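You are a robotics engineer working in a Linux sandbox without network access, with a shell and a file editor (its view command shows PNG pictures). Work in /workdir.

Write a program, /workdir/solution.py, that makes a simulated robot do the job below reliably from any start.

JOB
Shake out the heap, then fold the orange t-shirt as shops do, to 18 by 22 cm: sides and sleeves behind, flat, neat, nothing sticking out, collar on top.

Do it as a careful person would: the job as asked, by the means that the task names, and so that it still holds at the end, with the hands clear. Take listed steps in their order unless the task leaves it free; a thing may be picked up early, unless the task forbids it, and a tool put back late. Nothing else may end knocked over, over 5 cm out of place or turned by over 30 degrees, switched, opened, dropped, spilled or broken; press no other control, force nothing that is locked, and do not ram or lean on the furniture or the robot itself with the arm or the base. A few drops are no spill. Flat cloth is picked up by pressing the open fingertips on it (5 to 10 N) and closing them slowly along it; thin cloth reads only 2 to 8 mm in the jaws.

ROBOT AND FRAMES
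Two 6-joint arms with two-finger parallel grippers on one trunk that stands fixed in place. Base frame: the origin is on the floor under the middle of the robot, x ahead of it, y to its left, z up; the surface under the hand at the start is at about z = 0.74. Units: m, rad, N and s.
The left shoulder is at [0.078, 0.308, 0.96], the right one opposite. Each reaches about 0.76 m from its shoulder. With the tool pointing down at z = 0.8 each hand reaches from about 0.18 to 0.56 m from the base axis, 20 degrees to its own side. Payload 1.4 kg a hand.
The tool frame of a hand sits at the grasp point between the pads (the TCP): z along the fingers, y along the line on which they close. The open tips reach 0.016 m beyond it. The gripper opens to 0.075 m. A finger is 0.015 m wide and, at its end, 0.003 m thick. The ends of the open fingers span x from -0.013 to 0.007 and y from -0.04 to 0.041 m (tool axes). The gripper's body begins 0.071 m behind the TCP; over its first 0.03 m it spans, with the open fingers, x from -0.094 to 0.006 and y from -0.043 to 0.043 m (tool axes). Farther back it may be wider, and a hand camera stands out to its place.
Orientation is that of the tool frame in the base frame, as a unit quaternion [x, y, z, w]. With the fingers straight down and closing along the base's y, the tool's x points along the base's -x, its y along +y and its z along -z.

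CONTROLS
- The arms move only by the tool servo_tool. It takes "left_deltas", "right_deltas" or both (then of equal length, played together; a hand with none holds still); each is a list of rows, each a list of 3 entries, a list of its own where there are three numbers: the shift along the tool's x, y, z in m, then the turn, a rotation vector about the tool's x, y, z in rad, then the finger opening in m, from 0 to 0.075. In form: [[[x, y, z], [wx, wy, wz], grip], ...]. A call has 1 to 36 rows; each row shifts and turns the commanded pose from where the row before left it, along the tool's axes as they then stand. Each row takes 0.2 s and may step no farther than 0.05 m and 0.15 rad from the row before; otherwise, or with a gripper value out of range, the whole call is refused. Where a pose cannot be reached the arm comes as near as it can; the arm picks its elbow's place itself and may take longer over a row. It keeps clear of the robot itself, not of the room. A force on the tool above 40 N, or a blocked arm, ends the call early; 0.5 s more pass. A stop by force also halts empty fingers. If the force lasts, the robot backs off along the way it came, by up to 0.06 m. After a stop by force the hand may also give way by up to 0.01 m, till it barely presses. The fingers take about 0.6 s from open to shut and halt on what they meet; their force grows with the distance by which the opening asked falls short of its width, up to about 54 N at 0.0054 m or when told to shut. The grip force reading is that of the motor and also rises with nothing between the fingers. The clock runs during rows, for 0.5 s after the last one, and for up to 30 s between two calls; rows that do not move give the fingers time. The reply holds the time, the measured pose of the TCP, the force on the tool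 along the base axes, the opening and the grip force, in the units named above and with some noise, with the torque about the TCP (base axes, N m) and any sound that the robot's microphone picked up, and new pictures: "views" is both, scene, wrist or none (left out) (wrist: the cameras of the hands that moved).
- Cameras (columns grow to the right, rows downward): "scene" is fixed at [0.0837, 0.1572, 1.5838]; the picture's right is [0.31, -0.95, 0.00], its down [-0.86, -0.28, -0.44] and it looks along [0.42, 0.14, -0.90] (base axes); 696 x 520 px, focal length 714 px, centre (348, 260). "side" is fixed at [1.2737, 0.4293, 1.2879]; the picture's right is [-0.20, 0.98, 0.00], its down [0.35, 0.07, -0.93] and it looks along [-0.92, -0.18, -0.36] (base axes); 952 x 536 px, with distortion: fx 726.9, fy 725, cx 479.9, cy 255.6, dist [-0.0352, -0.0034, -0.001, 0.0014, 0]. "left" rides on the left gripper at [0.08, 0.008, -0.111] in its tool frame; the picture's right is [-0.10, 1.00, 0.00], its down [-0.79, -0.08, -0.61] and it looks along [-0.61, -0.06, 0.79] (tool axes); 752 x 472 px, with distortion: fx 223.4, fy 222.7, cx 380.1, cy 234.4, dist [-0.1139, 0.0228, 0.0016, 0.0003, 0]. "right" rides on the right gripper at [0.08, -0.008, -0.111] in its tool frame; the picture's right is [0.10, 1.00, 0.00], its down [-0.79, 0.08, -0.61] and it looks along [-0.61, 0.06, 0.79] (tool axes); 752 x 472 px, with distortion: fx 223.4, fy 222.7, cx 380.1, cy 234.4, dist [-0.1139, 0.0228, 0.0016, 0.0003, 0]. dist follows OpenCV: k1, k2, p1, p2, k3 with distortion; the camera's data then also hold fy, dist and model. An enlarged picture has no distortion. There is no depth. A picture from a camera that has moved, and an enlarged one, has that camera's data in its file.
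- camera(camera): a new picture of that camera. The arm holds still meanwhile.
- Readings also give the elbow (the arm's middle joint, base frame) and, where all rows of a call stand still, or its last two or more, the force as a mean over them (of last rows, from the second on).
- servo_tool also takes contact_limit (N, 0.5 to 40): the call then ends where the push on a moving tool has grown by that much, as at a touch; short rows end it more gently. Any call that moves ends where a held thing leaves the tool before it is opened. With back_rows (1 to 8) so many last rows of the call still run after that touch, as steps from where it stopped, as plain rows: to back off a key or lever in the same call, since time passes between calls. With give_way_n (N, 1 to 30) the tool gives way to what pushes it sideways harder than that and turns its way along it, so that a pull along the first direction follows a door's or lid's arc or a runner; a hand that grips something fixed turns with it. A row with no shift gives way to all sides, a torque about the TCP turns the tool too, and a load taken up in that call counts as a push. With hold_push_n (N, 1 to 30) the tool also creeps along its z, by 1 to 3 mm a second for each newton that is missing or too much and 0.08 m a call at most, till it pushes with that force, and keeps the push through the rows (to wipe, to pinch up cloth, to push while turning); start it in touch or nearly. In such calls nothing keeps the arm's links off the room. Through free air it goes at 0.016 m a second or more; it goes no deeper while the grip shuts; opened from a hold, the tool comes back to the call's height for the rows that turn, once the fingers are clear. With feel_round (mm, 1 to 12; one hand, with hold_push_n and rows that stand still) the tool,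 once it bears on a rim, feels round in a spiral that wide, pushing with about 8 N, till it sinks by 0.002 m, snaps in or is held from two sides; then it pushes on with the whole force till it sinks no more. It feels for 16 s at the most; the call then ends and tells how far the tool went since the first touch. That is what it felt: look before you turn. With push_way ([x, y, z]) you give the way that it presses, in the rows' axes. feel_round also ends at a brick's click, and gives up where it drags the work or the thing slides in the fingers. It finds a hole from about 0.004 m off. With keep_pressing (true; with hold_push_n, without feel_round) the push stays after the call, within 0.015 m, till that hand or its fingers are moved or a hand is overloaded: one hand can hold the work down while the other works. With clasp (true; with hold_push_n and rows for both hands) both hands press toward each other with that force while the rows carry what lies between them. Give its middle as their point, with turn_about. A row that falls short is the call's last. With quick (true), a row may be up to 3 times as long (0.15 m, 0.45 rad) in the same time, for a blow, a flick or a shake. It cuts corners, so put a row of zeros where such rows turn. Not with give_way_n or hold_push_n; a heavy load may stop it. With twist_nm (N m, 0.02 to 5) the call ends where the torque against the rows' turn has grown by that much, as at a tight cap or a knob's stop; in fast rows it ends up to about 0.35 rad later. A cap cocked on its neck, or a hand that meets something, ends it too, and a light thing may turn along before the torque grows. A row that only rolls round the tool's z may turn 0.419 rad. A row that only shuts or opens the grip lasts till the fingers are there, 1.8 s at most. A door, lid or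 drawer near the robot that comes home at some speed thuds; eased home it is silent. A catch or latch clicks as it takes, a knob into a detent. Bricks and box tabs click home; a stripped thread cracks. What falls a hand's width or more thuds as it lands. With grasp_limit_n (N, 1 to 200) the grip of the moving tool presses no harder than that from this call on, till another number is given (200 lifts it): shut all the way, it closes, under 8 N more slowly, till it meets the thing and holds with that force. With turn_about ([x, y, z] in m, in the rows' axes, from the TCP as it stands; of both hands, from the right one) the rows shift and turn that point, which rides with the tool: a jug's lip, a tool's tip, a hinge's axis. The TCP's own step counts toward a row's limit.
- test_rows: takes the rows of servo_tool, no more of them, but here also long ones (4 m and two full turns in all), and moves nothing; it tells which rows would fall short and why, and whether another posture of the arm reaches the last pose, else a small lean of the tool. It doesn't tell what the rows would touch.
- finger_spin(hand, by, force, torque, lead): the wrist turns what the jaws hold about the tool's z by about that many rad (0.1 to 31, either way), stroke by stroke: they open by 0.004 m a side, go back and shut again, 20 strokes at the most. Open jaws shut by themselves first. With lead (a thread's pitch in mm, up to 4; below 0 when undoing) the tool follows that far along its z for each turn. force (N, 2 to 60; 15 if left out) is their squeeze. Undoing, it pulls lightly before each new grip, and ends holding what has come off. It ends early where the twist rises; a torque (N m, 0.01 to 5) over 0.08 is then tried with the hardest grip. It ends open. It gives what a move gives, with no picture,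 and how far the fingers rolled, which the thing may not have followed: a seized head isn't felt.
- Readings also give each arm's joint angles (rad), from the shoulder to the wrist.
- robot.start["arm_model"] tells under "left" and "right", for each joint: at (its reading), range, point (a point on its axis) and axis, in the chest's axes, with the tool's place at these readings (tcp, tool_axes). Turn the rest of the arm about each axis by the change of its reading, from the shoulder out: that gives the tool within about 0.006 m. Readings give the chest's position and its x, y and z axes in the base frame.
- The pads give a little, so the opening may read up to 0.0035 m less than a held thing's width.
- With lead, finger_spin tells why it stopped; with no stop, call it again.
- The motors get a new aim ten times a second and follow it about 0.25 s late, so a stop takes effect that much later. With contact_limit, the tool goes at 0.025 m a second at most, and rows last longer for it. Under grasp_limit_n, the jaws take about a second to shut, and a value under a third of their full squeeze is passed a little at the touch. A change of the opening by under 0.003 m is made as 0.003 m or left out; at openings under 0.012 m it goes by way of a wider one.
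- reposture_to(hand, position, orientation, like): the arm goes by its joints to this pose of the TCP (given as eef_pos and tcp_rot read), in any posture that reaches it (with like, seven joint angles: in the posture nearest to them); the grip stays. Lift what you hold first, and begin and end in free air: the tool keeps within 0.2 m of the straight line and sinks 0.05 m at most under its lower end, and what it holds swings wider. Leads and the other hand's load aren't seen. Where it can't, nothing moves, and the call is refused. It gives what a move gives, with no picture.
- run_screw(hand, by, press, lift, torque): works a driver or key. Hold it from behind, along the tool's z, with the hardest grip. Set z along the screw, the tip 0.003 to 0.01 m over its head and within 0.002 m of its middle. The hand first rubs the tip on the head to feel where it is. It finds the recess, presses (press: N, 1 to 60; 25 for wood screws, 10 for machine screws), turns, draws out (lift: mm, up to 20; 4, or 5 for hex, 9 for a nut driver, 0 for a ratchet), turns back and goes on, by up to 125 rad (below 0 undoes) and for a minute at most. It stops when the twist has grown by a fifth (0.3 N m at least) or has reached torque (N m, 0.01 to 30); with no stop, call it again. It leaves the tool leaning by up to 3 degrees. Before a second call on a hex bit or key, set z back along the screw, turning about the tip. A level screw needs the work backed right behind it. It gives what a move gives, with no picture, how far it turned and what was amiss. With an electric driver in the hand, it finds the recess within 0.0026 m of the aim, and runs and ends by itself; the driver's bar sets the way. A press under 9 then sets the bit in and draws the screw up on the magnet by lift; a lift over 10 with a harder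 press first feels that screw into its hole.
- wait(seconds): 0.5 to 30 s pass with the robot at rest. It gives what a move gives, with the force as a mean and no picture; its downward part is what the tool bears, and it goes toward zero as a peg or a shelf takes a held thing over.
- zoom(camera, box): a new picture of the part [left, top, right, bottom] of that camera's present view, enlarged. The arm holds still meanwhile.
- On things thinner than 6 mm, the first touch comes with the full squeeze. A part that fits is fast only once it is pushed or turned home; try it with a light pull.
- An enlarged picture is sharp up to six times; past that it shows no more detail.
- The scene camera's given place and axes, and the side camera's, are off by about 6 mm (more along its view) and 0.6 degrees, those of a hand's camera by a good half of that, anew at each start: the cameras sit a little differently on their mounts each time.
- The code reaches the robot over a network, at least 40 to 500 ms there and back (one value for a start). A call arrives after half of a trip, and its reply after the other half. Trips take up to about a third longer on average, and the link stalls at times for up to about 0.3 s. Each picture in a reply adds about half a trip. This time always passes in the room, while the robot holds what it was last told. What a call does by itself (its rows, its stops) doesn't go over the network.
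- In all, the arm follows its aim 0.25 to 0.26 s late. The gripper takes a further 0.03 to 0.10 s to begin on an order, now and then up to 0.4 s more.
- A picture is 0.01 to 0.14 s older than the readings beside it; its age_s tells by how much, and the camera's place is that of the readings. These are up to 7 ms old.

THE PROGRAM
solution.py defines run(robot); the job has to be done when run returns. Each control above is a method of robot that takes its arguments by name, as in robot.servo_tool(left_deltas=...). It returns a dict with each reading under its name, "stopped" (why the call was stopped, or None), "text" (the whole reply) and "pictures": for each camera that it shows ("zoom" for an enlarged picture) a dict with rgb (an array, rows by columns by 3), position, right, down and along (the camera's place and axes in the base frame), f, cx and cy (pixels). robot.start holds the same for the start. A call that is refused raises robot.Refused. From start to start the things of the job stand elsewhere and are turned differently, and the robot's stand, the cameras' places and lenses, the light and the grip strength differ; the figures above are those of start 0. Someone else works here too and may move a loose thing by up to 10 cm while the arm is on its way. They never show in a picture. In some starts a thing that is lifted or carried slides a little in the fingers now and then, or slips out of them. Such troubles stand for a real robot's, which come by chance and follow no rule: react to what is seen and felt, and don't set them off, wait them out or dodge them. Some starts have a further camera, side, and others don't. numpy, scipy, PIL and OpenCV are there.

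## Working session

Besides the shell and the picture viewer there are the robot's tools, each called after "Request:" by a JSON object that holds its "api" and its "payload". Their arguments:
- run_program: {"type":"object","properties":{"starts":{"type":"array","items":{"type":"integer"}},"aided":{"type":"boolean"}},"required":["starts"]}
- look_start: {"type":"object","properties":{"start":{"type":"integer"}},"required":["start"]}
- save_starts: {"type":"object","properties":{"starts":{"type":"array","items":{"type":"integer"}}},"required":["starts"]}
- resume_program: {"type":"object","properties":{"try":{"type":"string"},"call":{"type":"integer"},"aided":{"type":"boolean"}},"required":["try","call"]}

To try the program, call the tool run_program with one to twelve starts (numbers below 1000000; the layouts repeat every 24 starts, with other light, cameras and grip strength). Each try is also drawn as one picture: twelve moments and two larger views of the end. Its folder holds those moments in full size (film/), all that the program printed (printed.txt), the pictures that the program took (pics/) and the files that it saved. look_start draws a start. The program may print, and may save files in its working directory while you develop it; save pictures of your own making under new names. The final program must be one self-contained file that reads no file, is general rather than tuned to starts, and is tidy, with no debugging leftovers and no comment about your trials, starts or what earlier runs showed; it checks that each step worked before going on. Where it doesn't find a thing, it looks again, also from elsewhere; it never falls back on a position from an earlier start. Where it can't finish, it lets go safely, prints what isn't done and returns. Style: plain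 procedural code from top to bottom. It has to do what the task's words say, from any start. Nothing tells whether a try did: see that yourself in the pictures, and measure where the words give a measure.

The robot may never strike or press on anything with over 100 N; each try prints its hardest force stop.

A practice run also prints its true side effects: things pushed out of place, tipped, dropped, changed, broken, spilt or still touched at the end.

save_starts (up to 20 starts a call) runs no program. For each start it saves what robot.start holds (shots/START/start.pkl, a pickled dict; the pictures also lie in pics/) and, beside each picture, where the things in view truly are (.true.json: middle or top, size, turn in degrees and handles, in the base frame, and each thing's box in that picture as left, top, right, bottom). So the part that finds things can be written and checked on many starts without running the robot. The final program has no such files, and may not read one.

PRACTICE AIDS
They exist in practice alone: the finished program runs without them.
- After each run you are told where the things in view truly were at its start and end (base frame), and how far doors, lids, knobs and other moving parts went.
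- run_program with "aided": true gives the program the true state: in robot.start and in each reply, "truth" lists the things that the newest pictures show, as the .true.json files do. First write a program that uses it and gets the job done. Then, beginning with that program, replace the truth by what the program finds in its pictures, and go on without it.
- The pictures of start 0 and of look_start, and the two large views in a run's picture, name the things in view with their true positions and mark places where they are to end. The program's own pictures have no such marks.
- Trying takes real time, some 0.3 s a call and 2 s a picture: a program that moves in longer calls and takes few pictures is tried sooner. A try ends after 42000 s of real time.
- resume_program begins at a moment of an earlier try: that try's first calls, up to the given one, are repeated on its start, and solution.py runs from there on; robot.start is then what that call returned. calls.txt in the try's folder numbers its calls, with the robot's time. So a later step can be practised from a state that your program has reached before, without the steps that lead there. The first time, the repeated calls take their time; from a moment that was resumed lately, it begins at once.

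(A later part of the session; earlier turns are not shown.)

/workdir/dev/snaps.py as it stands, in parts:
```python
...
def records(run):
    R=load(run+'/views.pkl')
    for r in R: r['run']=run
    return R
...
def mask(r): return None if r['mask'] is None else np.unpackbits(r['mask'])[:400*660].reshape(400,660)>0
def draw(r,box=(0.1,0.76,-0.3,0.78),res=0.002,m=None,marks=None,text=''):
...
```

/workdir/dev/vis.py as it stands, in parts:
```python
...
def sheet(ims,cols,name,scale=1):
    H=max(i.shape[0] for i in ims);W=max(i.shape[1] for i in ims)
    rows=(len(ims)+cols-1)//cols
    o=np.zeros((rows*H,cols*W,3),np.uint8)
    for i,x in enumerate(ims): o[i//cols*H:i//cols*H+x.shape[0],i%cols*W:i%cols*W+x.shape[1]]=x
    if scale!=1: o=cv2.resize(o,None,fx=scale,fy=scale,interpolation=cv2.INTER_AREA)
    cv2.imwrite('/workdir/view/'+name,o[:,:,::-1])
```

```bash
cd /workdir/dev; sed -n 1,420p job.py
```

```text
# ---------------------------------------------------------------- finding the shirt

OVERVIEW = {"left": headed("left", (0.3, 0.44, 1.15), 0.25, 0.0), "right": headed("right", (0.33, -0.08, 1.08), 2.0, 0.0)}
SIDE_VIEW = {"left": headed("left", (0.33, 0.45, 1.0), -1.0, 0.0), "right": headed("right", (0.3, -0.12, 0.98), 0.7, 0.0)}
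MIDDLE_VIEW = {"left": headed("left", (0.33, 0.26, 0.98), -1.57, 0.0), "right": headed("right", (0.33, -0.15, 0.98), 1.57, 0.0)}
PARKED = headed("right", (0.28, -0.27, 1.0), 1.5)


def survey(robot):
    """Charts the table from several places, and gives the shirt's outline."""
    take_readings(robot.start)
    for hand in HANDS:
        aim[hand], droop[hand], shift[hand] = measured(hand) + (0.075,), np.zeros(3), np.zeros(3)
    views = [new_view(hand, robot.start["pictures"][hand]) for hand in HANDS]
    for poses, cameras in ((SIDE_VIEW, "wrist"), (OVERVIEW, "both")):
        views += [new_view(*shot) for shot in move(robot, poses, views=cameras).items()]
    chart_table(views)
    snap(views, shirt_mask(views)); note('survey', [int(v['agreed']) for v in views], cast); pickle.dump(table, open('table.pkl', 'wb'))
    return shirt_mask(views)


def look(robot, poses):
    """Brings hands to where they see well, and gives the shirt's outline."""
    rise = {hand: to(at(aim[hand][0], max(aim[hand][0][2], 0.88))) for hand in poses}
    views = views_of(move(robot, rise, poses, poses, views="both", **BRISK))
    mask = shirt_mask(views)
    snap(views, mask, truth(), '.look'); note(DEV['stage'], 'look', [int(v.get('agreed', 0)) for v in views], 'area', mask.sum() * CELL ** 2, told())
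    return mask


def find_shirt(robot):
    """The shirt's outline, looked for from one place after another."""
    for poses in (OVERVIEW, MIDDLE_VIEW, SIDE_VIEW):
        mask = look(robot, poses)
        if mask.sum() * CELL ** 2 > 0.015:
            return mask
    raise Setback("the shirt is not to be seen on the table")


def shows_print(view, region):
    """Whether a view shows the yellow or the blue of the print on the shirt's chest, within a region of the grid."""
    tints, light = tints_of(cv2.GaussianBlur(from_above(view), (0, 0), 0.7))
    magenta, warmth = cv2.split(tints - view["table_tint"])
    cloth = (warmth > 0.3) & (magenta > 0.03) & (magenta < 0.8) & (light > 3.3) & table["top"] & region
    if cloth.sum() < 100:
        return False
    amid = shaped(shaped(cloth, cv2.MORPH_OPEN, 0.002), cv2.MORPH_CLOSE, 0.04) & (light > np.median(light[cloth]) - 0.35)
    yellow = shaped(amid & (warmth > 0.4) & (magenta < 0.12), cv2.MORPH_OPEN, 0.004)
    blue = shaped(amid & (warmth < 0.05) & (magenta > 0.42), cv2.MORPH_OPEN, 0.002)
    note('  print', view['camera'], yellow.sum(), blue.sum())
    return yellow.sum() + blue.sum() > 40


# ---------------------------------------------------------------- shaking out

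def shake_heap(robot, mask):
    """Grabs the heap, shakes it and trails it over the table, so that a corner comes to lie on its left."""
    stage('heap')
    centre = GRID[mask].mean(0)
    move(robot, {"left": headed("left", at(centre, 0.93), 0, 0.075), "right": PARKED}, **BRISK)
    move(robot, {"left": to(at(centre, 0.8))}, {"left": to(opening=0.0)}, **SQUEEZE)
    note('heap', centre, reading['left_width'])
    move(robot, {"left": above("left", 0.2)}, {"left": headed("left", (0.33, 0.45, 1.22), 0.3)})
    shake(robot, ["left"])
    move(robot, {"left": to((0.33, 0.5, 1.1))}, {"left": headed("left", (0.32, 0.12, 0.8), -0.5)})
    let_go(robot, ["left"])


def take_ends(robot, mask, way):
    """The left hand shakes the shirt by a corner and trails it over the table; the right takes the trailing end."""
    stage('tail1')
    pinch(robot, {"left": grip(*tip_of(mask, way), -0.3)})
    move(robot, {"left": above("left", 0.15), "right": PARKED}, {"left": headed("left", (0.34, 0.1, 1.34), -1.0)})
    shake(robot, ["left"])
    stage('tail2')
    move(robot, {"left": to((0.34, 0.03, 1.29))}, {"left": headed("left", (0.33, 0.47, 0.86), -1.0)})
    mask = look(robot, {"right": headed("right", (0.33, -0.03, 0.98), 1.57)})
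    check_hold(["left"])
    hand, points = aim["left"][0][:2], GRID[mask]
    end = points[np.argmax(np.linalg.norm(points - hand, axis=1))]
    pinch(robot, {"right": grip(*tip_of(mask, unit(end - hand)), 1.0)})


def pair(x, y, z, width, slope=0.0):
    """Aims for both hands, side by side and facing each other."""
    return {"left": headed("left", (x, y + width / 2, z + slope), -1.3),
            "right": headed("right", (x, y - width / 2, z), 1.3)}


def shake_spread(robot, poses):
    """Lifts the shirt between both hands, draws it taut and shakes it; gives the hands' distance."""
    move(robot, {hand: above(hand, 0.13) for hand in HANDS}, poses)
    width = stretch(robot)
    shake(robot, HANDS)
    return width


def change_hold(robot, mask, ways):
    """Hands let go and take the corners that lie farthest in these directions."""
    lying = mask & (GRID[..., 0] < 0.4)
    grips = {hand: grip(*tip_of(lying, unit(np.array(way))), -0.9 if hand == "left" else 0.9) for hand, way in ways.items()}
    let_go(robot, list(grips))
    pinch(robot, grips, 0.032)


def better_hold(robot):
    """Lays the lower part of the hanging shirt down, tells from its shape how the shirt is held, and moves one
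    hand on; gives whether the hands should now hold a sleeve and the hem's corner under it."""
    stage('pair')
    y = 0.05
    width = shake_spread(robot, pair(0.32, y, 1.2, np.clip(span(), 0.26, 0.44)))
    views = views_of(move(robot, pair(0.26, y, 1.15, width), pair(0.27, y, 1.07, width), pair(0.47, y, 0.87, width),
                          views="both"))
    check_hold(HANDS)
    mask = shirt_mask(views)
    left, right = (farthest(mask, np.array([-1, side])) for side in (0.6, -0.6))
    deepest = farthest(mask, np.array([-1.0, 0]))
    on_left = (left + right)[1] / 2 + (right - left)[0] > y
    snap(views, mask, truth(), '.look'); note('pair', held_names(), width, left, right, 'len', np.linalg.norm(left - right), deepest, on_left, told())
    if width < 0.36:  # by neighbouring corners
        ways, by_side = {"left": (-0.5, 1)}, False
    elif deepest[0] > 0.325:  # by the hem and the neck, which hangs narrow
        ways, by_side = {"right" if deepest[1] > y else "left": (-1, 0)}, False
    elif np.linalg.norm(left - right) > 0.26 and max(left[0], right[0]) < 0.315:  # by both sleeves: the hem lies down
        ways, by_side = {"right": (-1, 0.8)}, True
    elif on_left:  # by the hem on the left and a sleeve: the other sleeve lies down
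        ways, by_side = {"left": (-1, 0.6)}, False
    else:  # by the hem on the right and a sleeve
        ways, by_side = {"left": (-1, -0.6)}, True
    note('  ->', ways, by_side)
    change_hold(robot, mask, ways)
    return by_side


def take_other_side(robot, width):
    """Lays down the lower part of the shirt that hangs by one side, and takes its other side."""
    stage('toggle')
    ways = []
    for left_x, right_x, z in ((0.22, 0.24, 1.22), (0.24, 0.25, 1.15), (0.37, 0.3, 1.02), (0.54, 0.44, 0.87)):
        apart = np.sqrt(width ** 2 - (left_x - right_x) ** 2)
        ways.append({"left": headed("left", (left_x, 0.1 + apart, z + 0.015), -1.0),
                     "right": headed("right", (right_x, 0.1, z), 1.3)})
    views = views_of(move(robot, *ways, views="both"))
    snap(views, shirt_mask(views), truth(), '.look'); note('toggle', told())
    change_hold(robot, shirt_mask(views), {"left": (-1, 0.5), "right": (-1, -1)})


def hold_by_side(robot):
    """Changes holds till the shirt hangs by a sleeve and the hem's corner under it, its print facing the robot."""
    by_side = False
    for _ in range(8):
        if by_side:
            stage('side')
            width = shake_spread(robot, pair(0.42, 0.31, 1.22, 0.27, 0.04))
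            by_side = 0.28 < width < 0.41
            note('side', held_names(), width)
        if not by_side:
            by_side = better_hold(robot)
            continue
        picture = move(robot, pair(0.47, 0.33, 1.22, width - 0.005, 0.04), views="wrist")["left"]
        snap([new_view('left', picture)], None, truth(), '.hang'); note('hang', held_names())
        if shows_print(new_view("left", picture), GRID[..., 0] > 0.35):
            return width
        take_other_side(robot, width - 0.005)
    raise Setback("the shirt doesn't come to hang by its side")


# ---------------------------------------------------------------- folding
# A frame is the middle of the hem and the shirt's axes: u across it, away from the robot, and v toward the collar.

HALF_WIDTH = 0.09
SHIRT_LENGTH = 0.44
HEM_CORNER, SLEEVE_TIP, SHOULDER = np.array([0.15, 0]), np.array([0.24, 0.322]), np.array([HALF_WIDTH, 0.417])
NEAR = np.array([-1, 1])
SHOULDER_OUT, HEM_OUT = np.array([0.85, 0.53]), np.array([0.71, -0.71])


def frame_at(origin, angle):
    return np.array(origin, float), np.array([direction(angle - np.pi / 2), direction(angle)])


def placed(frame, points):
    return frame[0] + np.asarray(points) @ frame[1]


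def local(frame, points):
    return (points - frame[0]) @ frame[1].T


def lay_place(x):
    """The frame, with the hem's middle this far out, in which the open shirt has room and is best reached."""
    room = CELL * (distance_transform_edt(table["free"]) - distance_transform_edt(~table["free"]))
    rim = [HEM_CORNER, (0.1, 0), (0.15, 0.06), (0.2, 0.13), (0.26, 0.2), SLEEVE_TIP, (0, SHIRT_LENGTH), NEAR * SHOULDER]

    def cost(frame):
        hem, sleeve = placed(frame, [(-0.1, 0.015), SLEEVE_TIP])
        faults = np.r_[0.03 - room[cells(placed(frame, rim))], np.linalg.norm(hem - ARM_BASE["right"]) - 0.58,
                       np.linalg.norm(sleeve - ARM_BASE["left"]) - 0.58]
        return np.sum(np.maximum(faults, 0)) + 0.1 * abs(frame[0][1] - 0.2) + 0.03 * abs(frame[1][1, 0])

    frame = min((frame_at((x, y), angle) for y in np.arange(0.17, 0.3, 0.01) for angle in np.arange(1.48, 1.76, 0.03)),
                key=cost)
    note('place', frame[0], np.degrees(angle_of(frame[1][1])), cost(frame))
    return frame


def lay(robot, frame, holds, width, headings, lean=0.0, slide=0.0, left_stop=0.0):
    """Lays the hanging shirt face down, far sleeve first; holds are the points of it that the hands have."""
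    way, ways = direction(lean), []
    for line in np.linspace(way @ SLEEVE_TIP + 0.03, min(way @ hold for hold in holds.values()), 9):
        spots = {}
        for hand, lowest, limit in (("left", left_stop, 0.45), ("right", 0.0, 0.26)):
            hanging = max(line - way @ holds[hand], lowest)
            spot = placed(frame, holds[hand] + way * min(hanging * (1 + slide), limit))
            spots[hand] = at(spot, TABLE + FINGERTIP + 0.01 + hanging)
        reach = spots["right"][:2] - ARM_BASE["right"]
        spots["right"][:2] = ARM_BASE["right"] + unit(reach) * min(np.linalg.norm(reach), 0.71)
        apart = spots["left"] - spots["right"]
        spots["left"] = spots["right"] + unit(apart) * min(np.linalg.norm(apart), width)
        spots["left"][2] = max(spots["left"][2], TABLE + FINGERTIP + 0.01 + left_stop)
        ways.append({hand: headed(hand, spots[hand], headings[hand]) for hand in HANDS})
    move(robot, ways[0], *ways, step=0.04)
    check_hold(HANDS)


def folded_over(frame, point, line, shortening=0.0):
    """Where a point comes to lie when the shirt is folded along the line at this u."""
    u, v = local(frame, point)
    return placed(frame, (2 * line - u, v - shortening))


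def lay_and_fold_near_side(robot, width):
    """Lays the shirt open, and takes the near side over it by its sleeve; gives the frame that it should lie in."""
    stage('lay')
    frame = lay_place(0.37)
    holds = {"left": NEAR * (SLEEVE_TIP - (0.025, 0)), "right": NEAR * HEM_CORNER + 0.018}
    lay(robot, frame, holds, width, {"left": -0.6, "right": 1.4}, P['lean'], left_stop=0.05)
    snap(views_of(move(robot, {h: to() for h in HANDS}, views='both')), None, truth(), '.laid'); note('laid', told())
    sleeve = placed(frame, holds["left"])
    held = {"left": (sleeve + 0.02 * frame[1][0], aim["left"][1])}
    targets = {"left": folded_over(frame, sleeve, -0.095, 0.02)}
    if P['hem']:
        hem = placed(frame, holds["right"] + (0.008, 0))
        held["right"], targets["right"] = (hem, stances_for({'right': (hem, frame[1][0], 1.4, 0.0)})['right']), folded_over(frame, hem, -0.085)
    else:
        let_go(robot, ["right"], 0.08)
    carry_over(robot, held, targets)
    return frame


def edge_at(mask, frame, side, level):
    """The outline's near (side -1) or far (side 1) edge at this v."""
    points = local(frame, GRID[mask])
    across = points[abs(points[:, 1] - level) < 0.015, 0]
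    if len(across) < 30:
        raise Setback("the shirt doesn't lie as it should")
    return placed(frame, (side * np.percentile(side * across, 99), level))


def corner_of(mask, frame, expected, outward):
    return farthest(mask, outward @ frame[1], placed(frame, expected), 0.11)


def frame_by_fold(mask, frame):
    """The frame in which the near fold and the hem lie where they should."""
    hem = corner_of(mask, frame, (-HALF_WIDTH, 0), NEAR * HEM_OUT)
    low, high = (edge_at(mask, frame, -1, local(frame, hem)[1] + level) for level in (0.06, 0.36))
    frame = frame_at(low, angle_of(high - low))
    points = local(frame, GRID[mask])
    bottom = np.percentile(points[abs(points[:, 0] - HALF_WIDTH) < 0.05, 1], 0.5)
    return placed(frame, (HALF_WIDTH, bottom)), frame[1]


def lies_flat(mask, frame):
    """Whether the outline is that of a flat shirt with its near side folded in."""
    hem = local(frame, corner_of(mask, frame, HEM_CORNER, HEM_OUT))
    sleeve = local(frame, corner_of(mask, frame, SLEEVE_TIP, np.array([1, 0.15])))
    armpit = local(frame, edge_at(mask, frame, 1, 0.19))
    top = local(frame, farthest(mask, frame[1][1]))
    note('  flat?', frame[0], round(np.degrees(angle_of(frame[1][1]))), 'hem', hem, 'sleeve', sleeve, 'armpit', armpit, 'top', top, 'area', mask.sum() * CELL ** 2); profile(mask, frame)
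    return (abs(hem[1]) < 0.025 and abs(hem[0] - HEM_CORNER[0]) < 0.04 and abs(sleeve[1] - SLEEVE_TIP[1]) < 0.045 and
            abs(sleeve[0] - SLEEVE_TIP[0]) < 0.035 and sleeve[0] - armpit[0] > 0.06 and top[1] > SHIRT_LENGTH - 0.02)


def shake_flat(robot, mask, frame):
    """Takes the near fold by both ends, shakes the shirt and lays it anew; gives the frame that it should lie in."""
    stage('relay')
    across, along = frame[1]
    grips = {"left": grip(corner_of(mask, frame, NEAR * SHOULDER, NEAR * SHOULDER_OUT), NEAR * SHOULDER_OUT @ frame[1],
                          1.4, across, -0.014 * along, 0.04),
             "right": grip(corner_of(mask, frame, (-HALF_WIDTH, 0), NEAR * HEM_OUT), NEAR * HEM_OUT @ frame[1],
                           1.4, across, 0.016 * along, 0.04)}
    pinch(robot, grips, 0.028, 0.01)
    poses = {"left": headed("left", (0.4, 0.18 + span(), 1.11), 1.4), "right": headed("right", (0.4, 0.18, 1.12), 1.4)}
    width = shake_spread(robot, poses) - 0.006
    frame = lay_place(0.335)
    holds = {"left": np.array([-0.07, width]), "right": np.array([-0.07, 0.0])}
    lay(robot, frame, holds, width, {"left": 1.45, "right": 1.45}, slide=0.08)
    note('relaid', width, [(h, measured(h)[0]) for h in HANDS])
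    let_go(robot, HANDS)
    return frame


def flatten(robot, frame):
    """Shakes the shirt till it lies flat with its near side folded in; gives its outline and frame."""
    for shakes in range(4):
        stage('near')
        mask = look(robot, OVERVIEW)
        frame = frame_by_fold(mask, frame)
        if lies_flat(mask, frame) and shakes:
            return mask, frame
        if shakes == 2: return mask, frame  #dev
        if shakes < 3:
            frame = shake_flat(robot, mask, frame)
    raise Setback("the shirt doesn't come to lie flat")


def fold_far_side(robot, mask, frame):
    """Takes the far side over by its sleeve."""
    stage('far')
    across, along = frame[1]
    outward = unit(across + 0.15 * along)
    tip = corner_of(mask, frame, SLEEVE_TIP, np.array([1, 0.15]))
    held = pinch(robot, {"left": grip(tip, outward, 1.0, -across, search=0.04)}, 0.028, -0.002)
    carry_over(robot, held, {"left": folded_over(frame, held["left"][0], HALF_WIDTH - 0.008, P['shorten'])})


def strip_frame(mask, frame):
    """The frame of the shirt with both sides folded in, and its length."""
    levels = local(frame, GRID[mask])[:, 1]
    low, high = ((edge_at(mask, frame, -1, level) + edge_at(mask, frame, 1, level)) / 2
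                 for level in (levels.min() + 0.07, levels.max() - 0.08))
    frame = frame_at(low, angle_of(high - low))
    points = local(frame, GRID[mask])
    bottom, top = np.percentile(points[abs(points[:, 0]) < 0.07, 1], [0.8, 99.9])
    profile(mask, (placed(frame, (0, bottom)), frame[1])); note('strip', placed(frame, (0, bottom)), round(np.degrees(angle_of(frame[1][1]))), top - bottom)
    return (placed(frame, (0, bottom)), frame[1]), top - bottom


def draw_to_middle(robot, mask, frame):
    """Draws the strip by its hem to where both hands reach its shoulders."""
    stage('drag')
    along = frame[1][1]
    points = local(frame, GRID[mask])
    hem = placed(frame, (0, np.percentile(points[abs(points[:, 0]) < 0.015, 1], 0.3)))
    move(robot, {"right": headed("right", (0.22, -0.45, 1.02), 0.5)}, **BRISK)
    start, orientation = pinch(robot, {"left": grip(hem, -along, 0.0, search=0)}, 0.03, 0.0)["left"]
    goal = np.array([0.325, -0.13])
    arrival = stances_for({"left": (goal, along, 0.0, 0.0)})["left"]
    move(robot, {"left": tips_at("left", start - 0.025 * along, 0.014, orientation)},
         {"left": tips_at("left", goal, 0.016, arrival)}, {"left": tips_at("left", goal - 0.005 * along, 0.01, arrival)},
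         step=0.035)
    check_hold(["left"])
    let_go(robot, ["left"])


def draw_to_middle2(robot, mask, frame):
    """Draws the strip by its hem to where both hands reach its shoulders."""
    stage('drag')
    across, along = frame[1]
    grips = {}
    for hand, side, heading in (("left", 1, -1.3), ("right", -1, 1.3)):
        outward = HEM_OUT * (side, 1)
        grips[hand] = grip(corner_of(mask, frame, (side * HALF_WIDTH, 0), outward), outward @ frame[1], heading,
                           -side * across, 0.014 * along, 0.03, 0.55)
    held = pinch(robot, grips, 0.028, 0.008)
    goal = frame_at((0.325, -0.16), np.pi / 2)
    spots = {hand: local(frame, held[hand][0]) * (1.12, 1) for hand in HANDS}
    arrivals = stances_for({hand: (placed(goal, spots[hand]), goal[1][0], grips[hand]["heading"], 0.55) for hand in HANDS})
    move(robot, {hand: tips_at(hand, placed(frame, spots[hand] - (0, 0.025)), 0.014, held[hand][1]) for hand in HANDS},
         *({hand: tips_at(hand, placed(goal, spots[hand] - (0, on)), height, arrivals[hand]) for hand in HANDS}
           for on, height in ((-0.005, 0.016), (0, 0.01))), step=0.035)
    check_hold(HANDS)
    let_go(robot, HANDS)


def fold_in_half(robot, mask, frame, length):
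    """Takes both shoulders over to the hem, so that the chest and the collar come to lie on top."""
    stage('half')
    across, along = frame[1]
    grips = {}
    for hand, side, heading in (("left", 1, -1.3), ("right", -1, 1.3)):
        outward = SHOULDER_OUT * (side, 1)
        grips[hand] = grip(corner_of(mask, frame, SHOULDER * (side, 1), outward), outward @ frame[1], heading,
                           -unit(side * across + 0.3 * along), -P['aside'] * along, 0.03, 0.55)
    held = pinch(robot, grips, 0.028, 0.008)
    targets = {hand: placed(frame, local(frame, held[hand][0]) * (1, -1) + (0.01 * side, length))
               for hand, side in (("left", 1), ("right", -1))}
    carry_over(robot, held, targets, P['landing'], P['arch'])


def fold(robot, width):
    """Folds the shirt that hangs by its side."""
    mask, frame = flatten(robot, lay_and_fold_near_side(robot, width))
    fold_far_side(robot, mask, frame)
    mask = look(robot, {"left": OVERVIEW["left"]})
    frame, length = strip_frame(mask, frame)
    (draw_to_middle2 if P['drag2'] else draw_to_middle)(robot, mask, frame)
    mask = look(robot, MIDDLE_VIEW)
    fold_in_half(robot, mask, *strip_frame(mask, frame))
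    stage('end')
    mask = look(robot, MIDDLE_VIEW)
    size = np.array(cv2.minAreaRect(np.argwhere(mask).astype(np.float32))[1]) * CELL; note('END', size, mask.sum() * CELL ** 2 / size.prod(), told())


def run(robot):
    robot = Logged(robot); n = startno()  #dev
    P.update(drag2=n % 4 in (0, 3), hem=n % 3 == 2, lean=(0.25, 0.45)[n % 2], shorten=(0.005, 0.02)[n // 2 % 2], aside=(0.012, 0.004)[n // 6 % 2], landing=(0.03, 0.055)[n // 3 % 2], arch=(0.17, 0.28)[n // 2 % 2]); note(P)  #dev
    stage('survey')
    mask = survey(robot)
    for attempt in range(6):
        try:
            if attempt == 0:
                shake_heap(robot, mask)
            take_ends(robot, find_shirt(robot), direction(np.pi / 2 - 0.6 * (attempt % 3 == 2)))
            fold(robot, hold_by_side(robot))
            if time.time() - DEV['t0'] < 5200 and 'mock' not in DEV: P['drag2'] = not P['drag2']; note('AGAIN'); continue  #dev
            return
```

```bash
cd /workdir/dev; sed -n 420,430p job.py; cat devlog.py; cat mock.py; cat snaps.py; cat cl.py; ls /workdir /workdir/view | head -80
```

```text
            return
        except Cap: return  #dev
        except Setback as setback:
            note('SETBACK', setback); stage('setback')
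            let_go(robot, HANDS)
            if time.time() - DEV['t0'] > 6500: look(robot, OVERVIEW); return  #dev


# ---- development only
import os, pickle, time
np.set_printoptions(precision=3, suppress=True, linewidth=200)
DEV = {'n': 0, 'stage': '', 't0': time.time()}
def note(*a):
    a = [round(float(x), 4) if isinstance(x, (float, np.floating)) else x for x in a]
    with open('log.txt', 'a') as f: print(f"[{DEV['n']} t{reading.get('t',0)}]", *a, file=f)
def stage(name):
    DEV['stage'] = name
    if 'mock' in DEV: DEV['mock'].stage(name)
def startno():
    return int(os.getcwd().split('start')[-1].split('_')[0])
def tryno():
    return int(os.getcwd().split('/')[-1].split('_')[0])
class Cap(Exception): pass
class Logged:
    def __init__(s, robot):
        s.robot = robot; s.start = robot.start; s.Refused = robot.Refused
        pickle.dump(robot.start, open('start.pkl', 'wb'))
    def __getattr__(s, name):
        def call(**kw):
            t = time.time(); r = getattr(s.robot, name)(**kw); DEV['n'] += 1
            lean = dict(r, pictures={c: {k: v for k, v in p.items() if k != 'rgb'} for c, p in r.get('pictures', {}).items()})
            if 'truth' in r:
                lean['truth'] = [x for x in r['truth'] if 'shirt' in x['name']]
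                if lean['truth']: DEV['truth'] = lean['truth'][0]
            with open('calls.pkl', 'ab') as f: pickle.dump((DEV['n'], name, kw, lean, time.time() - t), f)
            if time.time() - DEV['t0'] > DEV.get('cap', 8700): note('CAP'); DEV['cap'] = 1e9; raise Cap
            if r.get('stopped'): note('STOPPED', r['stopped'])
            if 'out of reach' in r.get('text', ''): note('SHORT', r['text'][r['text'].index('out of reach') - 11:][:220].split('\n')[0])
            return r
        return call
def snap(views, mask=None, marks=(), tag=''):
    lean = [dict(v, rgb=cv2.imencode('.jpg', v['rgb'], [1, 95])[1]) for v in views]
    with open('views.pkl', 'ab') as f:
        pickle.dump(dict(n=DEV['n'], tag=DEV['stage'] + tag, views=lean, mask=None if mask is None else np.packbits(mask), marks=np.array(marks), truth=DEV.get('truth'),
                         aim=dict(aim), hands={h: measured(h) for h in aim}, state=(dict(droop), dict(cast), dict(shift))), f)
def truth():
    t = DEV.get('truth'); return np.array(t['own_corners'] + [t['neck']]) if t else np.zeros((5, 3))
def told():
    t = DEV.get('truth'); return f"open {t['lies_open']} top {t['top_z']} {truth().ravel()}" if t else ''
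def held_names():
    d = np.array([np.linalg.norm(truth() - measured(h)[0], axis=1) for h in HANDS]); return [(int(x.argmin()), round(float(x.min()), 3)) for x in d]
def profile(mask, frame):
    points = local(frame, GRID[mask]); ends = np.percentile(points[:, 1], [0.2, 99.8])
    rows = [np.percentile(points[abs(points[:, 1] - v) < 0.008, 0], [0.5, 99.5]) for v in np.linspace(ends[0] + 0.02, ends[1] - 0.05, 7)]
    note('  profile', ends, np.array(rows).T.ravel())
P = {}
import sys,os,pickle,shutil,numpy as np,cv2,time
from scipy.spatial.transform import Rotation as Rot
sys.path.insert(0,'/workdir/dev'); import lib0
S=pickle.load(open('/workdir/shots/0/start.pkl','rb'))
rng=np.random.default_rng(0)
tex=cv2.GaussianBlur(rng.normal(size=(1500,1800)).astype(np.float32),(0,0),2.5); tex/=tex.std()
GROUND=np.clip(np.array([125,155,140])*(1+0.03*tex[...,None]),0,255).astype(np.uint8)
def gp(p): return np.round((np.array(p)[...,::-1]+[0.6,0.3])*1000).astype(np.int32)
XB,YB,YE=map(float,os.environ.get('BASIN','0.49,0.15,0.8').split(','))
cv2.fillPoly(GROUND,[gp([[XB,YB],[XB+.24,YB],[XB+.24,YB-.31],[XB,YB-.31]])],(240,240,240))
GROUND[:400]=60; GROUND[:,int((YE+0.6)*1000):]=60
half=np.array([[0.15,0],[0.15,0.275],[0.18,0.25],[0.24,0.322],[0.053,0.44],[0.0,0.425]])
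OUT=np.vstack([half,half[-2::-1]*[-1,1]])
class Mock:
    class Refused(Exception): pass
    def __init__(s,G):
        s.G=G; s.pose={h:[np.array(S[h+'_eef_pos']),Rot.from_quat(S[h+'_tcp_rot']).as_matrix(),0.075] for h in ('left','right')}; s.t=0; s.rays={}; s.sides=0; s.poses=[]
        s.frame=None; s.stage('survey'); s.start=s.reply(['left','right','scene'])
    def show(s,poly): s.im=GROUND.copy(); cv2.fillPoly(s.im,[gp(poly)],(220,120,70))
    def stage(s,name):
        s.name=name; s.later=None; G=s.G
        if name=='survey': s.show([[.3,.3],[.45,.28],[.46,.42],[.3,.43]])
        if name=='heap': s.show([[.33,.0],[.4,.2],[.33,.35],[.26,.2]])
        if name=='tail2': s.show([[.33,.24],[.4,.1],[.31,-.2],[.26,.1]])
        if name=='pair': s.show([[.26,.21],[.43,.21],[.43,-.09],[.26,-.09]])
        if name=='side':
            s.sides+=1; s.show([[.4,.2],[.6,.2],[.6,.5],[.4,.5]])
            if s.sides>1: cv2.fillPoly(s.im,[gp([[.48,.33],[.52,.33],[.52,.37],[.48,.37]])],(230,210,70))
        if name=='toggle': s.show([[.22,.36],[.5,.42],[.43,.1],[.28,.1],[.3,.27]])
        near=np.clip(OUT,[-.09,0],[1,1]); near[7]=[-.09,.417]; near[8]=[-.09,.3]
        strip=np.array([[.09,0],[.09,.417],[.053,.44],[0,.425],[-.053,.44],[-.09,.417],[-.09,0]])
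        if name=='lay': s.frame=G['lay_place'](0.37); s.show(G['placed'](s.frame,near))
        if name=='relay': s.frame=G['lay_place'](0.335); s.later=near
        if name=='near': s.show(G['placed'](s.frame,near))
        if name=='far': s.later=strip
        if name=='drag': s.frame=G['frame_at']((0.325,-0.16),np.pi/2); s.later=strip
        if name=='end': s.show(G['placed'](s.frame,np.minimum(strip,[1,.22])))
    def pic(s,c):
        d=dict(S['pictures'][c]); H,W=d['rgb'].shape[:2]; A=np.array([d[k] for k in ('right','down','along')]).T; C=np.array(d['position'])
        if c!='scene':
            R0=Rot.from_quat(S[c+'_tcp_rot']).as_matrix(); T=s.pose[c][1]@R0.T; A=T@A; C=s.pose[c][0]+T@(C-S[c+'_eef_pos'])
        if c not in s.rays:
            uv=np.stack(np.meshgrid(np.arange(W),np.arange(H)),-1).reshape(-1,1,2)+0.5
            K=np.array([[d['f'],0,d['cx']],[0,d.get('fy',d['f']),d['cy']],[0,0,1]])
            xy=cv2.undistortPointsIter(uv,K,np.array(d.get('dist',np.zeros(5)),float),None,None,(1,30,0)).reshape(H,W,2); s.rays[c]=np.dstack([xy,np.ones((H,W))])
        v=s.rays[c]@A.T; k=(0.74-C[2])/np.minimum(v[...,2],-1e-3); g=C[:2]+v[...,:2]*k[...,None]
        d['rgb']=cv2.remap(s.im,((g[...,::-1]+[0.6,0.3])*1000).astype(np.float32),None,cv2.INTER_LINEAR)
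        d['position']=C; d['right'],d['down'],d['along']=A.T; return d
    def reply(s,cams):
        if 'scene' in cams and getattr(s,'later',None) is not None: s.show(s.G['placed'](s.frame,s.later))
        r={'t':round(s.t,1),'stopped':None,'text':'','pictures':{c:s.pic(c) for c in cams}}
        for h,(p,R,g) in s.pose.items():
            r.update({h+'_eef_pos':list(p),h+'_tcp_rot':Rot.from_matrix(R).as_quat(),h+'_width':max(g,0.004),h+'_finger_force':50.,h+'_ft_force':[0,0,0]})
        l,rr=np.array(r['left_eef_pos']),np.array(r['right_eef_pos']); d=l-rr; L=np.linalg.norm(d); taut={'side':0.31,'pair':0.47,'relay':0.425}.get(s.name,9)
        if L>taut and l[2]>1: r['left_eef_pos']=l-d/L*min(L-taut,0.02)
        c=np.zeros((5,3))
        if s.name=='pair': c[:4]=[[.26,.21,.74],[.26,-.09,.74],rr,l]
        if s.name=='side': c[[3,0] if s.sides==1 else [2,1]]=l,rr
        if s.name=='toggle': c[[2,1]]=[.22,.36,.74],[.28,.1,.74]
        r['truth']=[dict(name='shirt',own_corners=c[:4].tolist(),neck=c[4].tolist(),lies_open=0.9,top_z=0.75)]
        return r
    def servo_tool(s,views='none',quick=False,**kw):
        hands=[h for h in s.pose if h+'_deltas' in kw]; assert len({len(kw[h+'_deltas']) for h in hands})==1
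        rows=kw[hands[0]+'_deltas']; assert 1<=len(rows)<=36
        for k in range(len(rows)):
            for h in hands:
                d,w,g=kw[h+'_deltas'][k]
                assert np.linalg.norm(d)<=0.05*(1+2*quick) and np.linalg.norm(w)<=0.15*(1+2*quick) and 0<=g<=0.075,(d,w,g)
                p,R,_=s.pose[h]; s.pose[h]=[p+R@d,R@Rot.from_rotvec(w).as_matrix(),g]
                m,q=lib0.ik(h,*s.pose[h][:2]); hull=s.pose[h][0]+s.G['HULL']@s.pose[h][1].T
                if m<0: print('UNREACHABLE',s.name,round(s.t,1),h,s.pose[h][0],round(m,2),q)
                if np.all(hull<[0.15,0.45,0.87],1).any() or hull[:,2].min()<0.745: print('HULL',s.name,round(s.t,1),h,s.pose[h][0],hull[:,2].min())
            H=[s.pose[h][0]+np.vstack([s.G['HULL'],[0,0,0]])@s.pose[h][1].T for h in s.pose]; gap=np.linalg.norm(H[0][:,None]-H[1],axis=2).min()
            if gap<0.045: print('CLOSE',s.name,round(s.t,1),round(gap,3))
        s.poses.append((s.name,{h:list(p) for h,p in s.pose.items()}))
        s.t+=0.2*len(rows)+0.7
        return s.reply({'none':[],'wrist':hands,'both':hands+['scene'],'scene':['scene']}[views])
    def camera(s,camera): return {'pictures':{camera:s.pic(camera)}}
    def wait(s,seconds): s.t+=seconds; return s.reply([])
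if __name__=='__main__':
  for n in sys.argv[1:]:
    d=f'/tmp/000_start{n}'; shutil.rmtree(d,ignore_errors=True); os.makedirs(d); os.chdir(d)
    G={}; exec(compile(open('/workdir/solution.py').read(),'/workdir/solution.py','exec'),G); m=Mock(G); G['DEV']['mock']=m; G['run'](m); print(n,'time',m.t); os.system('grep SETBACK log.txt')
    pickle.dump(m.poses,open('poses.pkl','wb'))
"""usage: snaps.py out cols scale runglob tagregex [box x0 x1 y0 y1]"""
import sys,glob,re,pickle,cv2,numpy as np,core
from cl import load
from vis import sheet
def records(run):
    R=load(run+'/views.pkl')
    for r in R: r['run']=run
    return R
def views(r): return [dict(v,rgb=cv2.imdecode(v['rgb'],1)) for v in r['views']]
def mask(r): return None if r['mask'] is None else np.unpackbits(r['mask'])[:400*660].reshape(400,660)>0
def draw(r,box=(0.1,0.76,-0.3,0.78),res=0.002,m=None,marks=None,text=''):
    X,Y=np.meshgrid(np.arange(box[1],box[0],-res),np.arange(box[3],box[2],-res),indexing='ij'); P=np.dstack([X,Y,X*0+0.744]); num=0; den=1e-9
    for v in views(r):
        im=cv2.remap(v['rgb'],core.project(v,P).astype(np.float32),None,cv2.INTER_LINEAR)
        t,l=core.tints_of(cv2.GaussianBlur(im,(0,0),0.7)); t=t-v['table_tint']; good=((abs(t[...,0])<0.15)&(abs(t[...,1])<0.3)|(t[...,1]>0.55))&(l>3.3)
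        h=v['position'][2]-0.74; px=(np.sum((P[...,:2]-v['position'][:2])**2,-1)+h*h)/h/v['f']
        w=(good+0.002*(im.sum(2)>0))*(0.002/px)**4*(0.5 if v['camera']=='scene' else 1); num=num+im*w[...,None]; den=den+w[...,None]
    im=np.ascontiguousarray((num/den).astype(np.uint8)); pix=lambda p:np.round(np.stack([box[3]-p[...,1],box[1]-p[...,0]],-1)/res).astype(np.int32)
    m=mask(r) if m is None else m
    if m is not None:
        for c in cv2.findContours(m.astype(np.uint8),cv2.RETR_LIST,cv2.CHAIN_APPROX_NONE)[0]: cv2.polylines(im,[pix(core.GRID[c[:,0,1],c[:,0,0]])],True,(255,255,255),1)
    for k,p in enumerate(r['marks'] if marks is None else marks): cv2.circle(im,tuple(map(int,pix(np.array(p[:2])))),3,[(0,0,255),(255,0,255),(0,255,255),(255,255,0),(0,0,0),(255,255,255)][k%6],-1)
    o=f" o{r['truth']['lies_open']} z{r['truth']['top_z']}" if r['truth'] else ''
    cv2.putText(im,f"{r['run'].split('start')[1]} {r['n']} {r['tag']}{o} {text}",(3,16),0,0.55,(255,255,0),2); return im
if __name__=='__main__':
    box=tuple(map(float,sys.argv[6:10])) or (0.1,0.76,-0.3,0.78); ims=[]
    for run in sorted(glob.glob(sys.argv[4] if sys.argv[4][0]=='/' else '/workdir/runs/'+sys.argv[4])):
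        ims+=[draw(r,box,0.002/float(sys.argv[3])) for r in records(run) if re.search(sys.argv[5],r['tag'])]
    sheet(ims,int(sys.argv[2]),sys.argv[1],1)
import sys,pickle,numpy as np
np.set_printoptions(precision=3,suppress=True,linewidth=200)
def load(f):
    out=[]
    with open(f,'rb') as h:
        while True:
            try: out.append(pickle.load(h))
            except EOFError: return out
if __name__=='__main__':
    C=load(f'/workdir/runs/{sys.argv[1]}/calls.pkl')
    for n,name,kw,r,dt in C:
        if int(sys.argv[2])<=n<=int(sys.argv[3]):
            print(n,name,{k:(len(v) if isinstance(v,list) else v) for k,v in kw.items()},'t',r.get('t'),'real',round(dt))
            if len(sys.argv)>4: print('   ',r['text'][:int(sys.argv[4])].replace('\n',' | '))
            for h in ('left','right'):
                if h+'_deltas' in kw: print('    ',h,np.array(r[h+'_eef_pos']),r[h+'_width'],r[h+'_finger_force'],r[h+'_ft_force'])
/workdir:
dev
pics
runs
shots
solution.py
start0
view

/workdir/view:
a.png
b.png
c.png
lefts.png
scenes0.png
scenes1.png
sides.png
```

```bash
cd /workdir/dev; ls ../runs | head -100; python snaps.py a.png 7 0.55 '014_start*' 'pair.look' 0.12 0.62 -0.28 0.38; cat vis.py
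```

```text
002_start1
004_start0
005_start0
005_start1
005_start2
006_start2
007_start1
007_start11
007_start16
007_start2
007_start20
007_start3
007_start6
007_start7
008_start24
008_start25
008_start26
008_start27
008_start28
008_start29
008_start30
008_start31
008_start32
008_start33
008_start34
008_start35
009_start0
010_start36
010_start37
010_start38
010_start39
010_start40
010_start41
010_start42
010_start43
010_start44
010_start45
010_start46
010_start47
011_start0
012_start48
012_start49
013_start50
013_start51
014_start52
014_start53
014_start54
014_start55
014_start56
014_start57
014_start58
014_start59
014_start60
014_start61
014_start62
014_start63
import numpy as np, cv2, json, pickle
def load(path):
    d=json.load(open(path+'.json')); d['rgb']=cv2.imread(path+'.png')[:,:,::-1].copy()
    for k in ('position','right','down','along'): d[k]=np.array(d[k])
    return d
def project(pic,P):
    d=np.asarray(P,float)-pic['position']
    z=d@pic['along']; zz=np.where(z>1e-3,z,1e-3); x=d@pic['right']/zz; y=d@pic['down']/zz
    r2=x*x+y*y; ok=(z>1e-3)&(r2<6)
    if 'dist' in pic and pic['dist'] is not None:
        k1,k2,p1,p2,k3=pic['dist']; s=1+k1*r2+k2*r2*r2+k3*r2**3
        x,y=x*s+2*p1*x*y+p2*(r2+2*x*x), y*s+p1*(r2+2*y*y)+2*p2*x*y
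    uv=np.stack([pic['cx']+pic['f']*x,pic['cy']+pic.get('fy',pic['f'])*y],-1)
    uv[~ok]=-1e4
    return uv
X1,X0,Y1,Y0=0.9,0.0,0.8,-0.4
def top(pic,res=0.002,z=0.741):
    xs=np.arange(X1,X0,-res); ys=np.arange(Y1,Y0,-res)
    X,Y=np.meshgrid(xs,ys,indexing='ij')
    uv=project(pic,np.stack([X,Y,np.full_like(X,z)],-1)).astype(np.float32)-0.5
    return cv2.remap(pic['rgb'],uv[...,0],uv[...,1],cv2.INTER_LINEAR)
def px(p,res=0.002): return (int(round((Y1-p[1])/res)),int(round((X1-p[0])/res)))
def grid(im,res=0.002):
    im=im.copy()
    for x in np.arange(X0,X1,0.1):
        for y in np.arange(Y0,Y1,0.1): cv2.circle(im,px((x,y),res),1,(255,255,0),-1)
        cv2.putText(im,f'{x:.1f}',(0,px((x,0),res)[1]),0,0.4,(255,255,0),1)
    for y in np.arange(Y0,Y1,0.1): cv2.putText(im,f'{y:.1f}',(px((0,y),res)[0]-10,10),0,0.4,(255,255,0),1)
    return im
def sheet(ims,cols,name,scale=1):
    H=max(i.shape[0] for i in ims);W=max(i.shape[1] for i in ims)
    rows=(len(ims)+cols-1)//cols
    o=np.zeros((rows*H,cols*W,3),np.uint8)
    for i,x in enumerate(ims): o[i//cols*H:i//cols*H+x.shape[0],i%cols*W:i%cols*W+x.shape[1]]=x
    if scale!=1: o=cv2.resize(o,None,fx=scale,fy=scale,interpolation=cv2.INTER_AREA)
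    cv2.imwrite('/workdir/view/'+name,o[:,:,::-1])
```

View /workdir/view/a.png

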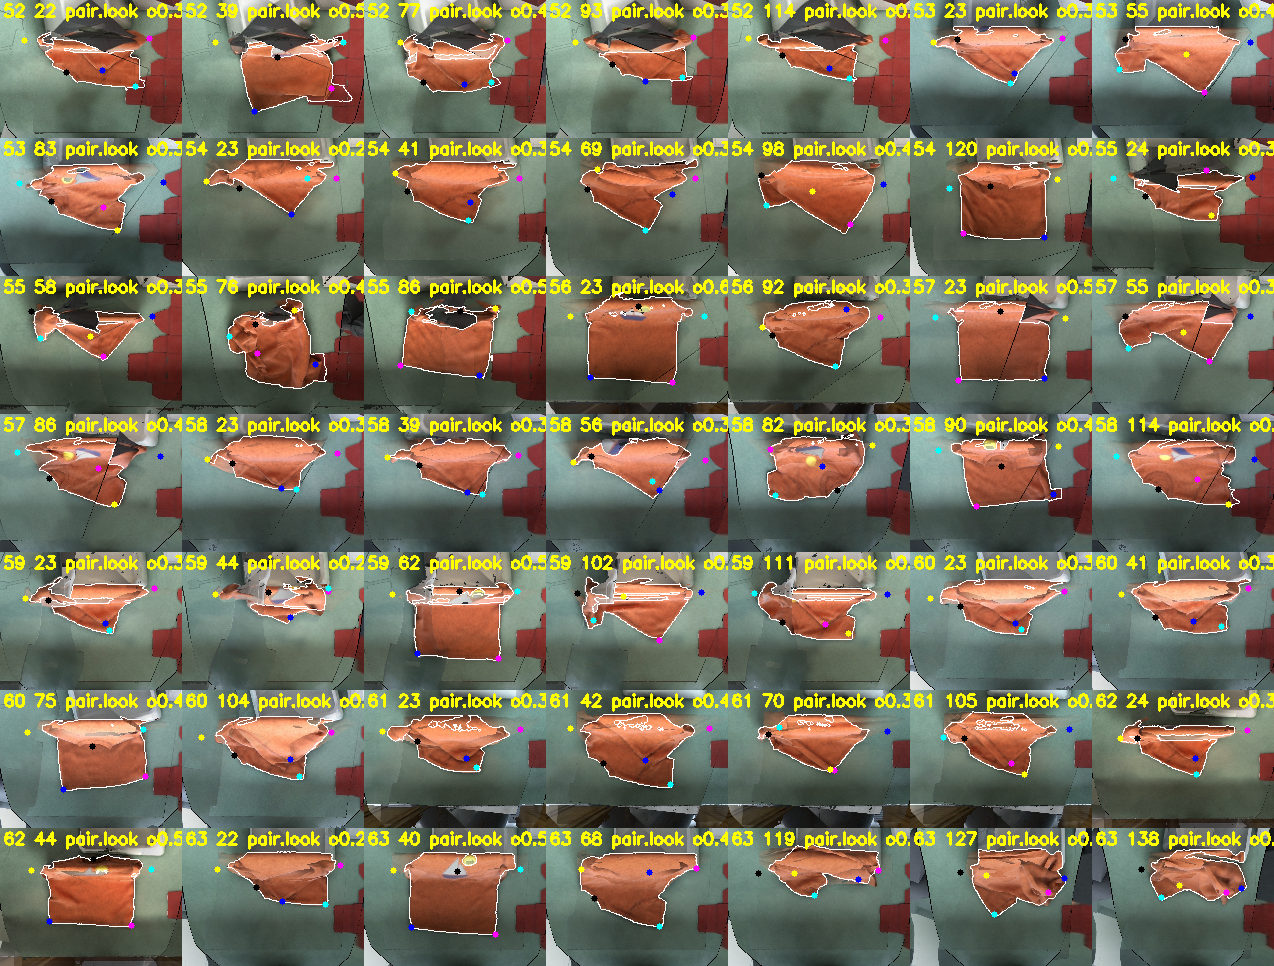

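```bash
cd /workdir/dev; cat ../shots/0/*scene*.true.json 2>/dev/null | head -60; ls ../shots/0 ../shots/0/* | head -30; cat > t2.py <<'E'
import glob,re,numpy as np,core
from snaps import *
ims=[]
for run in sorted(glob.glob('/workdir/runs/01[04]_start*')):
    try: R=records(run)
    except Exception as e: print(run,e); continue
    for r in R:
        if r['truth'] and r['truth']['lies_open']>0.66 and r['mask'] is not None:
            print(run[-11:],r['n'],r['tag'],r['truth']['lies_open'],r['truth']['top_z'],round(mask(r).sum()*4e-6,4))
E
python t2.py
```

```text
../shots/0/start.pkl

../shots/0:
pics
start.pkl

../shots/0/pics:
000_left.json
000_left.png
000_left.true.json
000_right.json
000_right.png
000_right.true.json
000_scene.json
000_scene.png
000_scene.true.json
000_side.json
000_side.png
000_side.true.json
010_start37 100 setback.look 0.68 0.787 0.1028
010_start41 57 lay.look 0.67 0.777 0.1031
010_start41 71 near.look 0.74 0.772 0.1145
010_start43 55 lay.look 0.78 0.778 0.12
010_start43 58 smooth.look 0.83 0.775 0.1253
010_start43 61 smooth.look 0.84 0.775 0.1275
010_start43 64 smooth.look 0.84 0.774 0.1259
010_start43 67 smooth.look 0.84 0.773 0.1295
010_start43 73 farsleeve.look 0.69 0.783 0.1075
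010_start46 40 lay.look 0.68 0.773 0.1045
010_start46 43 smooth.look 0.68 0.773 0.1025
010_start46 49 smooth.look 0.69 0.772 0.1029
010_start47 63 near.look 0.71 0.78 0.1078
```

```bash
cd /workdir/dev; cat ../shots/0/pics/000_scene.true.json; cat > t2.py <<'E'
import glob,re,numpy as np,core
from snaps import *
ims=[]
for run,ns in (('010_start41',(57,71)),('010_start43',(55,67)),('010_start47',(63,)),('014_start56',(58,66)),('014_start53',(114,))):
    for r in records('/workdir/runs/'+run):
        if r['n'] in ns and r['mask'] is not None: ims.append(draw(r,(0.15,0.7,0.1,0.76),0.0015)); print(run,r['n'],np.array(r['truth']['own_corners']+[r['truth']['neck']]).ravel())
sheet(ims,3,'a.png')
E
python t2.py
```

```text
{"time_s": 0.0, "things": [{"name": "orange t-shirt", "centre": [0.417, 0.351, 0.772], "corners": [[0.518, 0.3, 0.744], [0.369, 0.468, 0.748], [0.319, 0.395, 0.742], [0.488, 0.251, 0.744]], "top_z": 0.851, "own_corners": [[0.496, 0.355, 0.741], [0.424, 0.346, 0.741], [0.368, 0.449, 0.741], [0.472, 0.274, 0.741]], "lies_open": 0.2, "neck": [0.333, 0.373, 0.745], "box": [182, 211, 371, 346]}, {"name": "red mailer left inner wall", "centre": [0.34, -0.158, 0.741], "handles": [[0.34, -0.134, 0.741]], "moves": "turns", "axis": [1.0, 0.0, 0.0], "pivot": [0.34, -0.19, 0.741], "now": 0.0, "shut_open": [90.0, 0.0], "box": [637, 421, 696, 519]}, {"name": "red mailer left wall top", "centre": [0.34, -0.193, 0.741], "moves": "turns", "axis": [1.0, 0.0, 0.0], "pivot": [0.34, -0.197, 0.741], "now": 0.0, "shut_open": [90.0, 0.0]}, {"name": "red mailer left outer wall", "centre": [0.34, -0.229, 0.741], "moves": "turns", "axis": [1.0, 0.0, 0.0], "pivot": [0.34, -0.262, 0.741], "now": -0.0, "shut_open": [90.0, 0.0]}, {"name": "red mailer left front ear", "centre": [0.255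, -0.241, 0.741], "handles": [[0.259, -0.223, 0.741]], "moves": "turns", "axis": [1.0, 0.0, 0.0], "pivot": [0.253, -0.265, 0.741], "now": -0.0, "shut_open": [90.0, 0.0]}, {"name": "red mailer left back ear", "centre": [0.425, -0.241, 0.741], "handles": [[0.421, -0.223, 0.741]], "moves": "turns", "axis": [1.0, 0.0, 0.0], "pivot": [0.427, -0.265, 0.741], "now": 0.0, "shut_open": [90.0, 0.0]}, {"name": "red mailer left lid wing", "centre": [0.511, -0.249, 0.741], "handles": [[0.522, -0.225, 0.741]], "moves": "turns", "axis": [1.0, 0.0, 0.0], "pivot": [0.51, -0.273, 0.741], "now": 0.0, "shut_open": [90.0, 0.0]}, {"name": "enamel basin", "centre": [0.654, 0.015, 0.78], "size": [0.31, 0.24, 0.08], "yaw": -88.0, "tilt": 0, "foot_top_z": [0.74, 0.82], "box": [446, 72, 696, 286]}, {"name": "red mailer front wall", "centre": [0.254, -0.35, 0.741], "moves": "turns", "axis": [0.0, 1.0, 0.0], "pivot": [0.286, -0.35, 0.741], "now": 0.0, "shut_open": [90.0, 0.0]}]}010_start41 57 [0.473 0.217 0.742 0.226 0.254 0.75  0.397 0.547 0.758 0.55  0.494 0.749 0.356 0.626 0.742]
010_start41 71 [0.524 0.23  0.742 0.276 0.206 0.754 0.392 0.502 0.752 0.547 0.578 0.748 0.288 0.616 0.742]
010_start43 55 [0.531 0.239 0.742 0.224 0.249 0.75  0.166 0.519 0.741 0.389 0.528 0.741 0.379 0.623 0.748]
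010_start43 67 [0.508 0.23  0.742 0.219 0.331 0.748 0.247 0.628 0.749 0.477 0.556 0.741 0.502 0.651 0.746]
010_start47 63 [0.477 0.301 0.742 0.298 0.195 0.749 0.369 0.496 0.755 0.533 0.621 0.744 0.286 0.627 0.75 ]
014_start56 58 [0.483 0.229 0.745 0.283 0.2   0.77  0.416 0.491 0.752 0.519 0.556 0.75  0.277 0.612 0.746]
014_start56 66 [0.477 0.21  0.745 0.285 0.186 0.758 0.416 0.484 0.752 0.517 0.55  0.752 0.272 0.597 0.747]
014_start53 114 [0.508 0.227 0.753 0.278 0.189 0.758 0.418 0.459 0.755 0.531 0.56  0.749 0.273 0.597 0.742]
```

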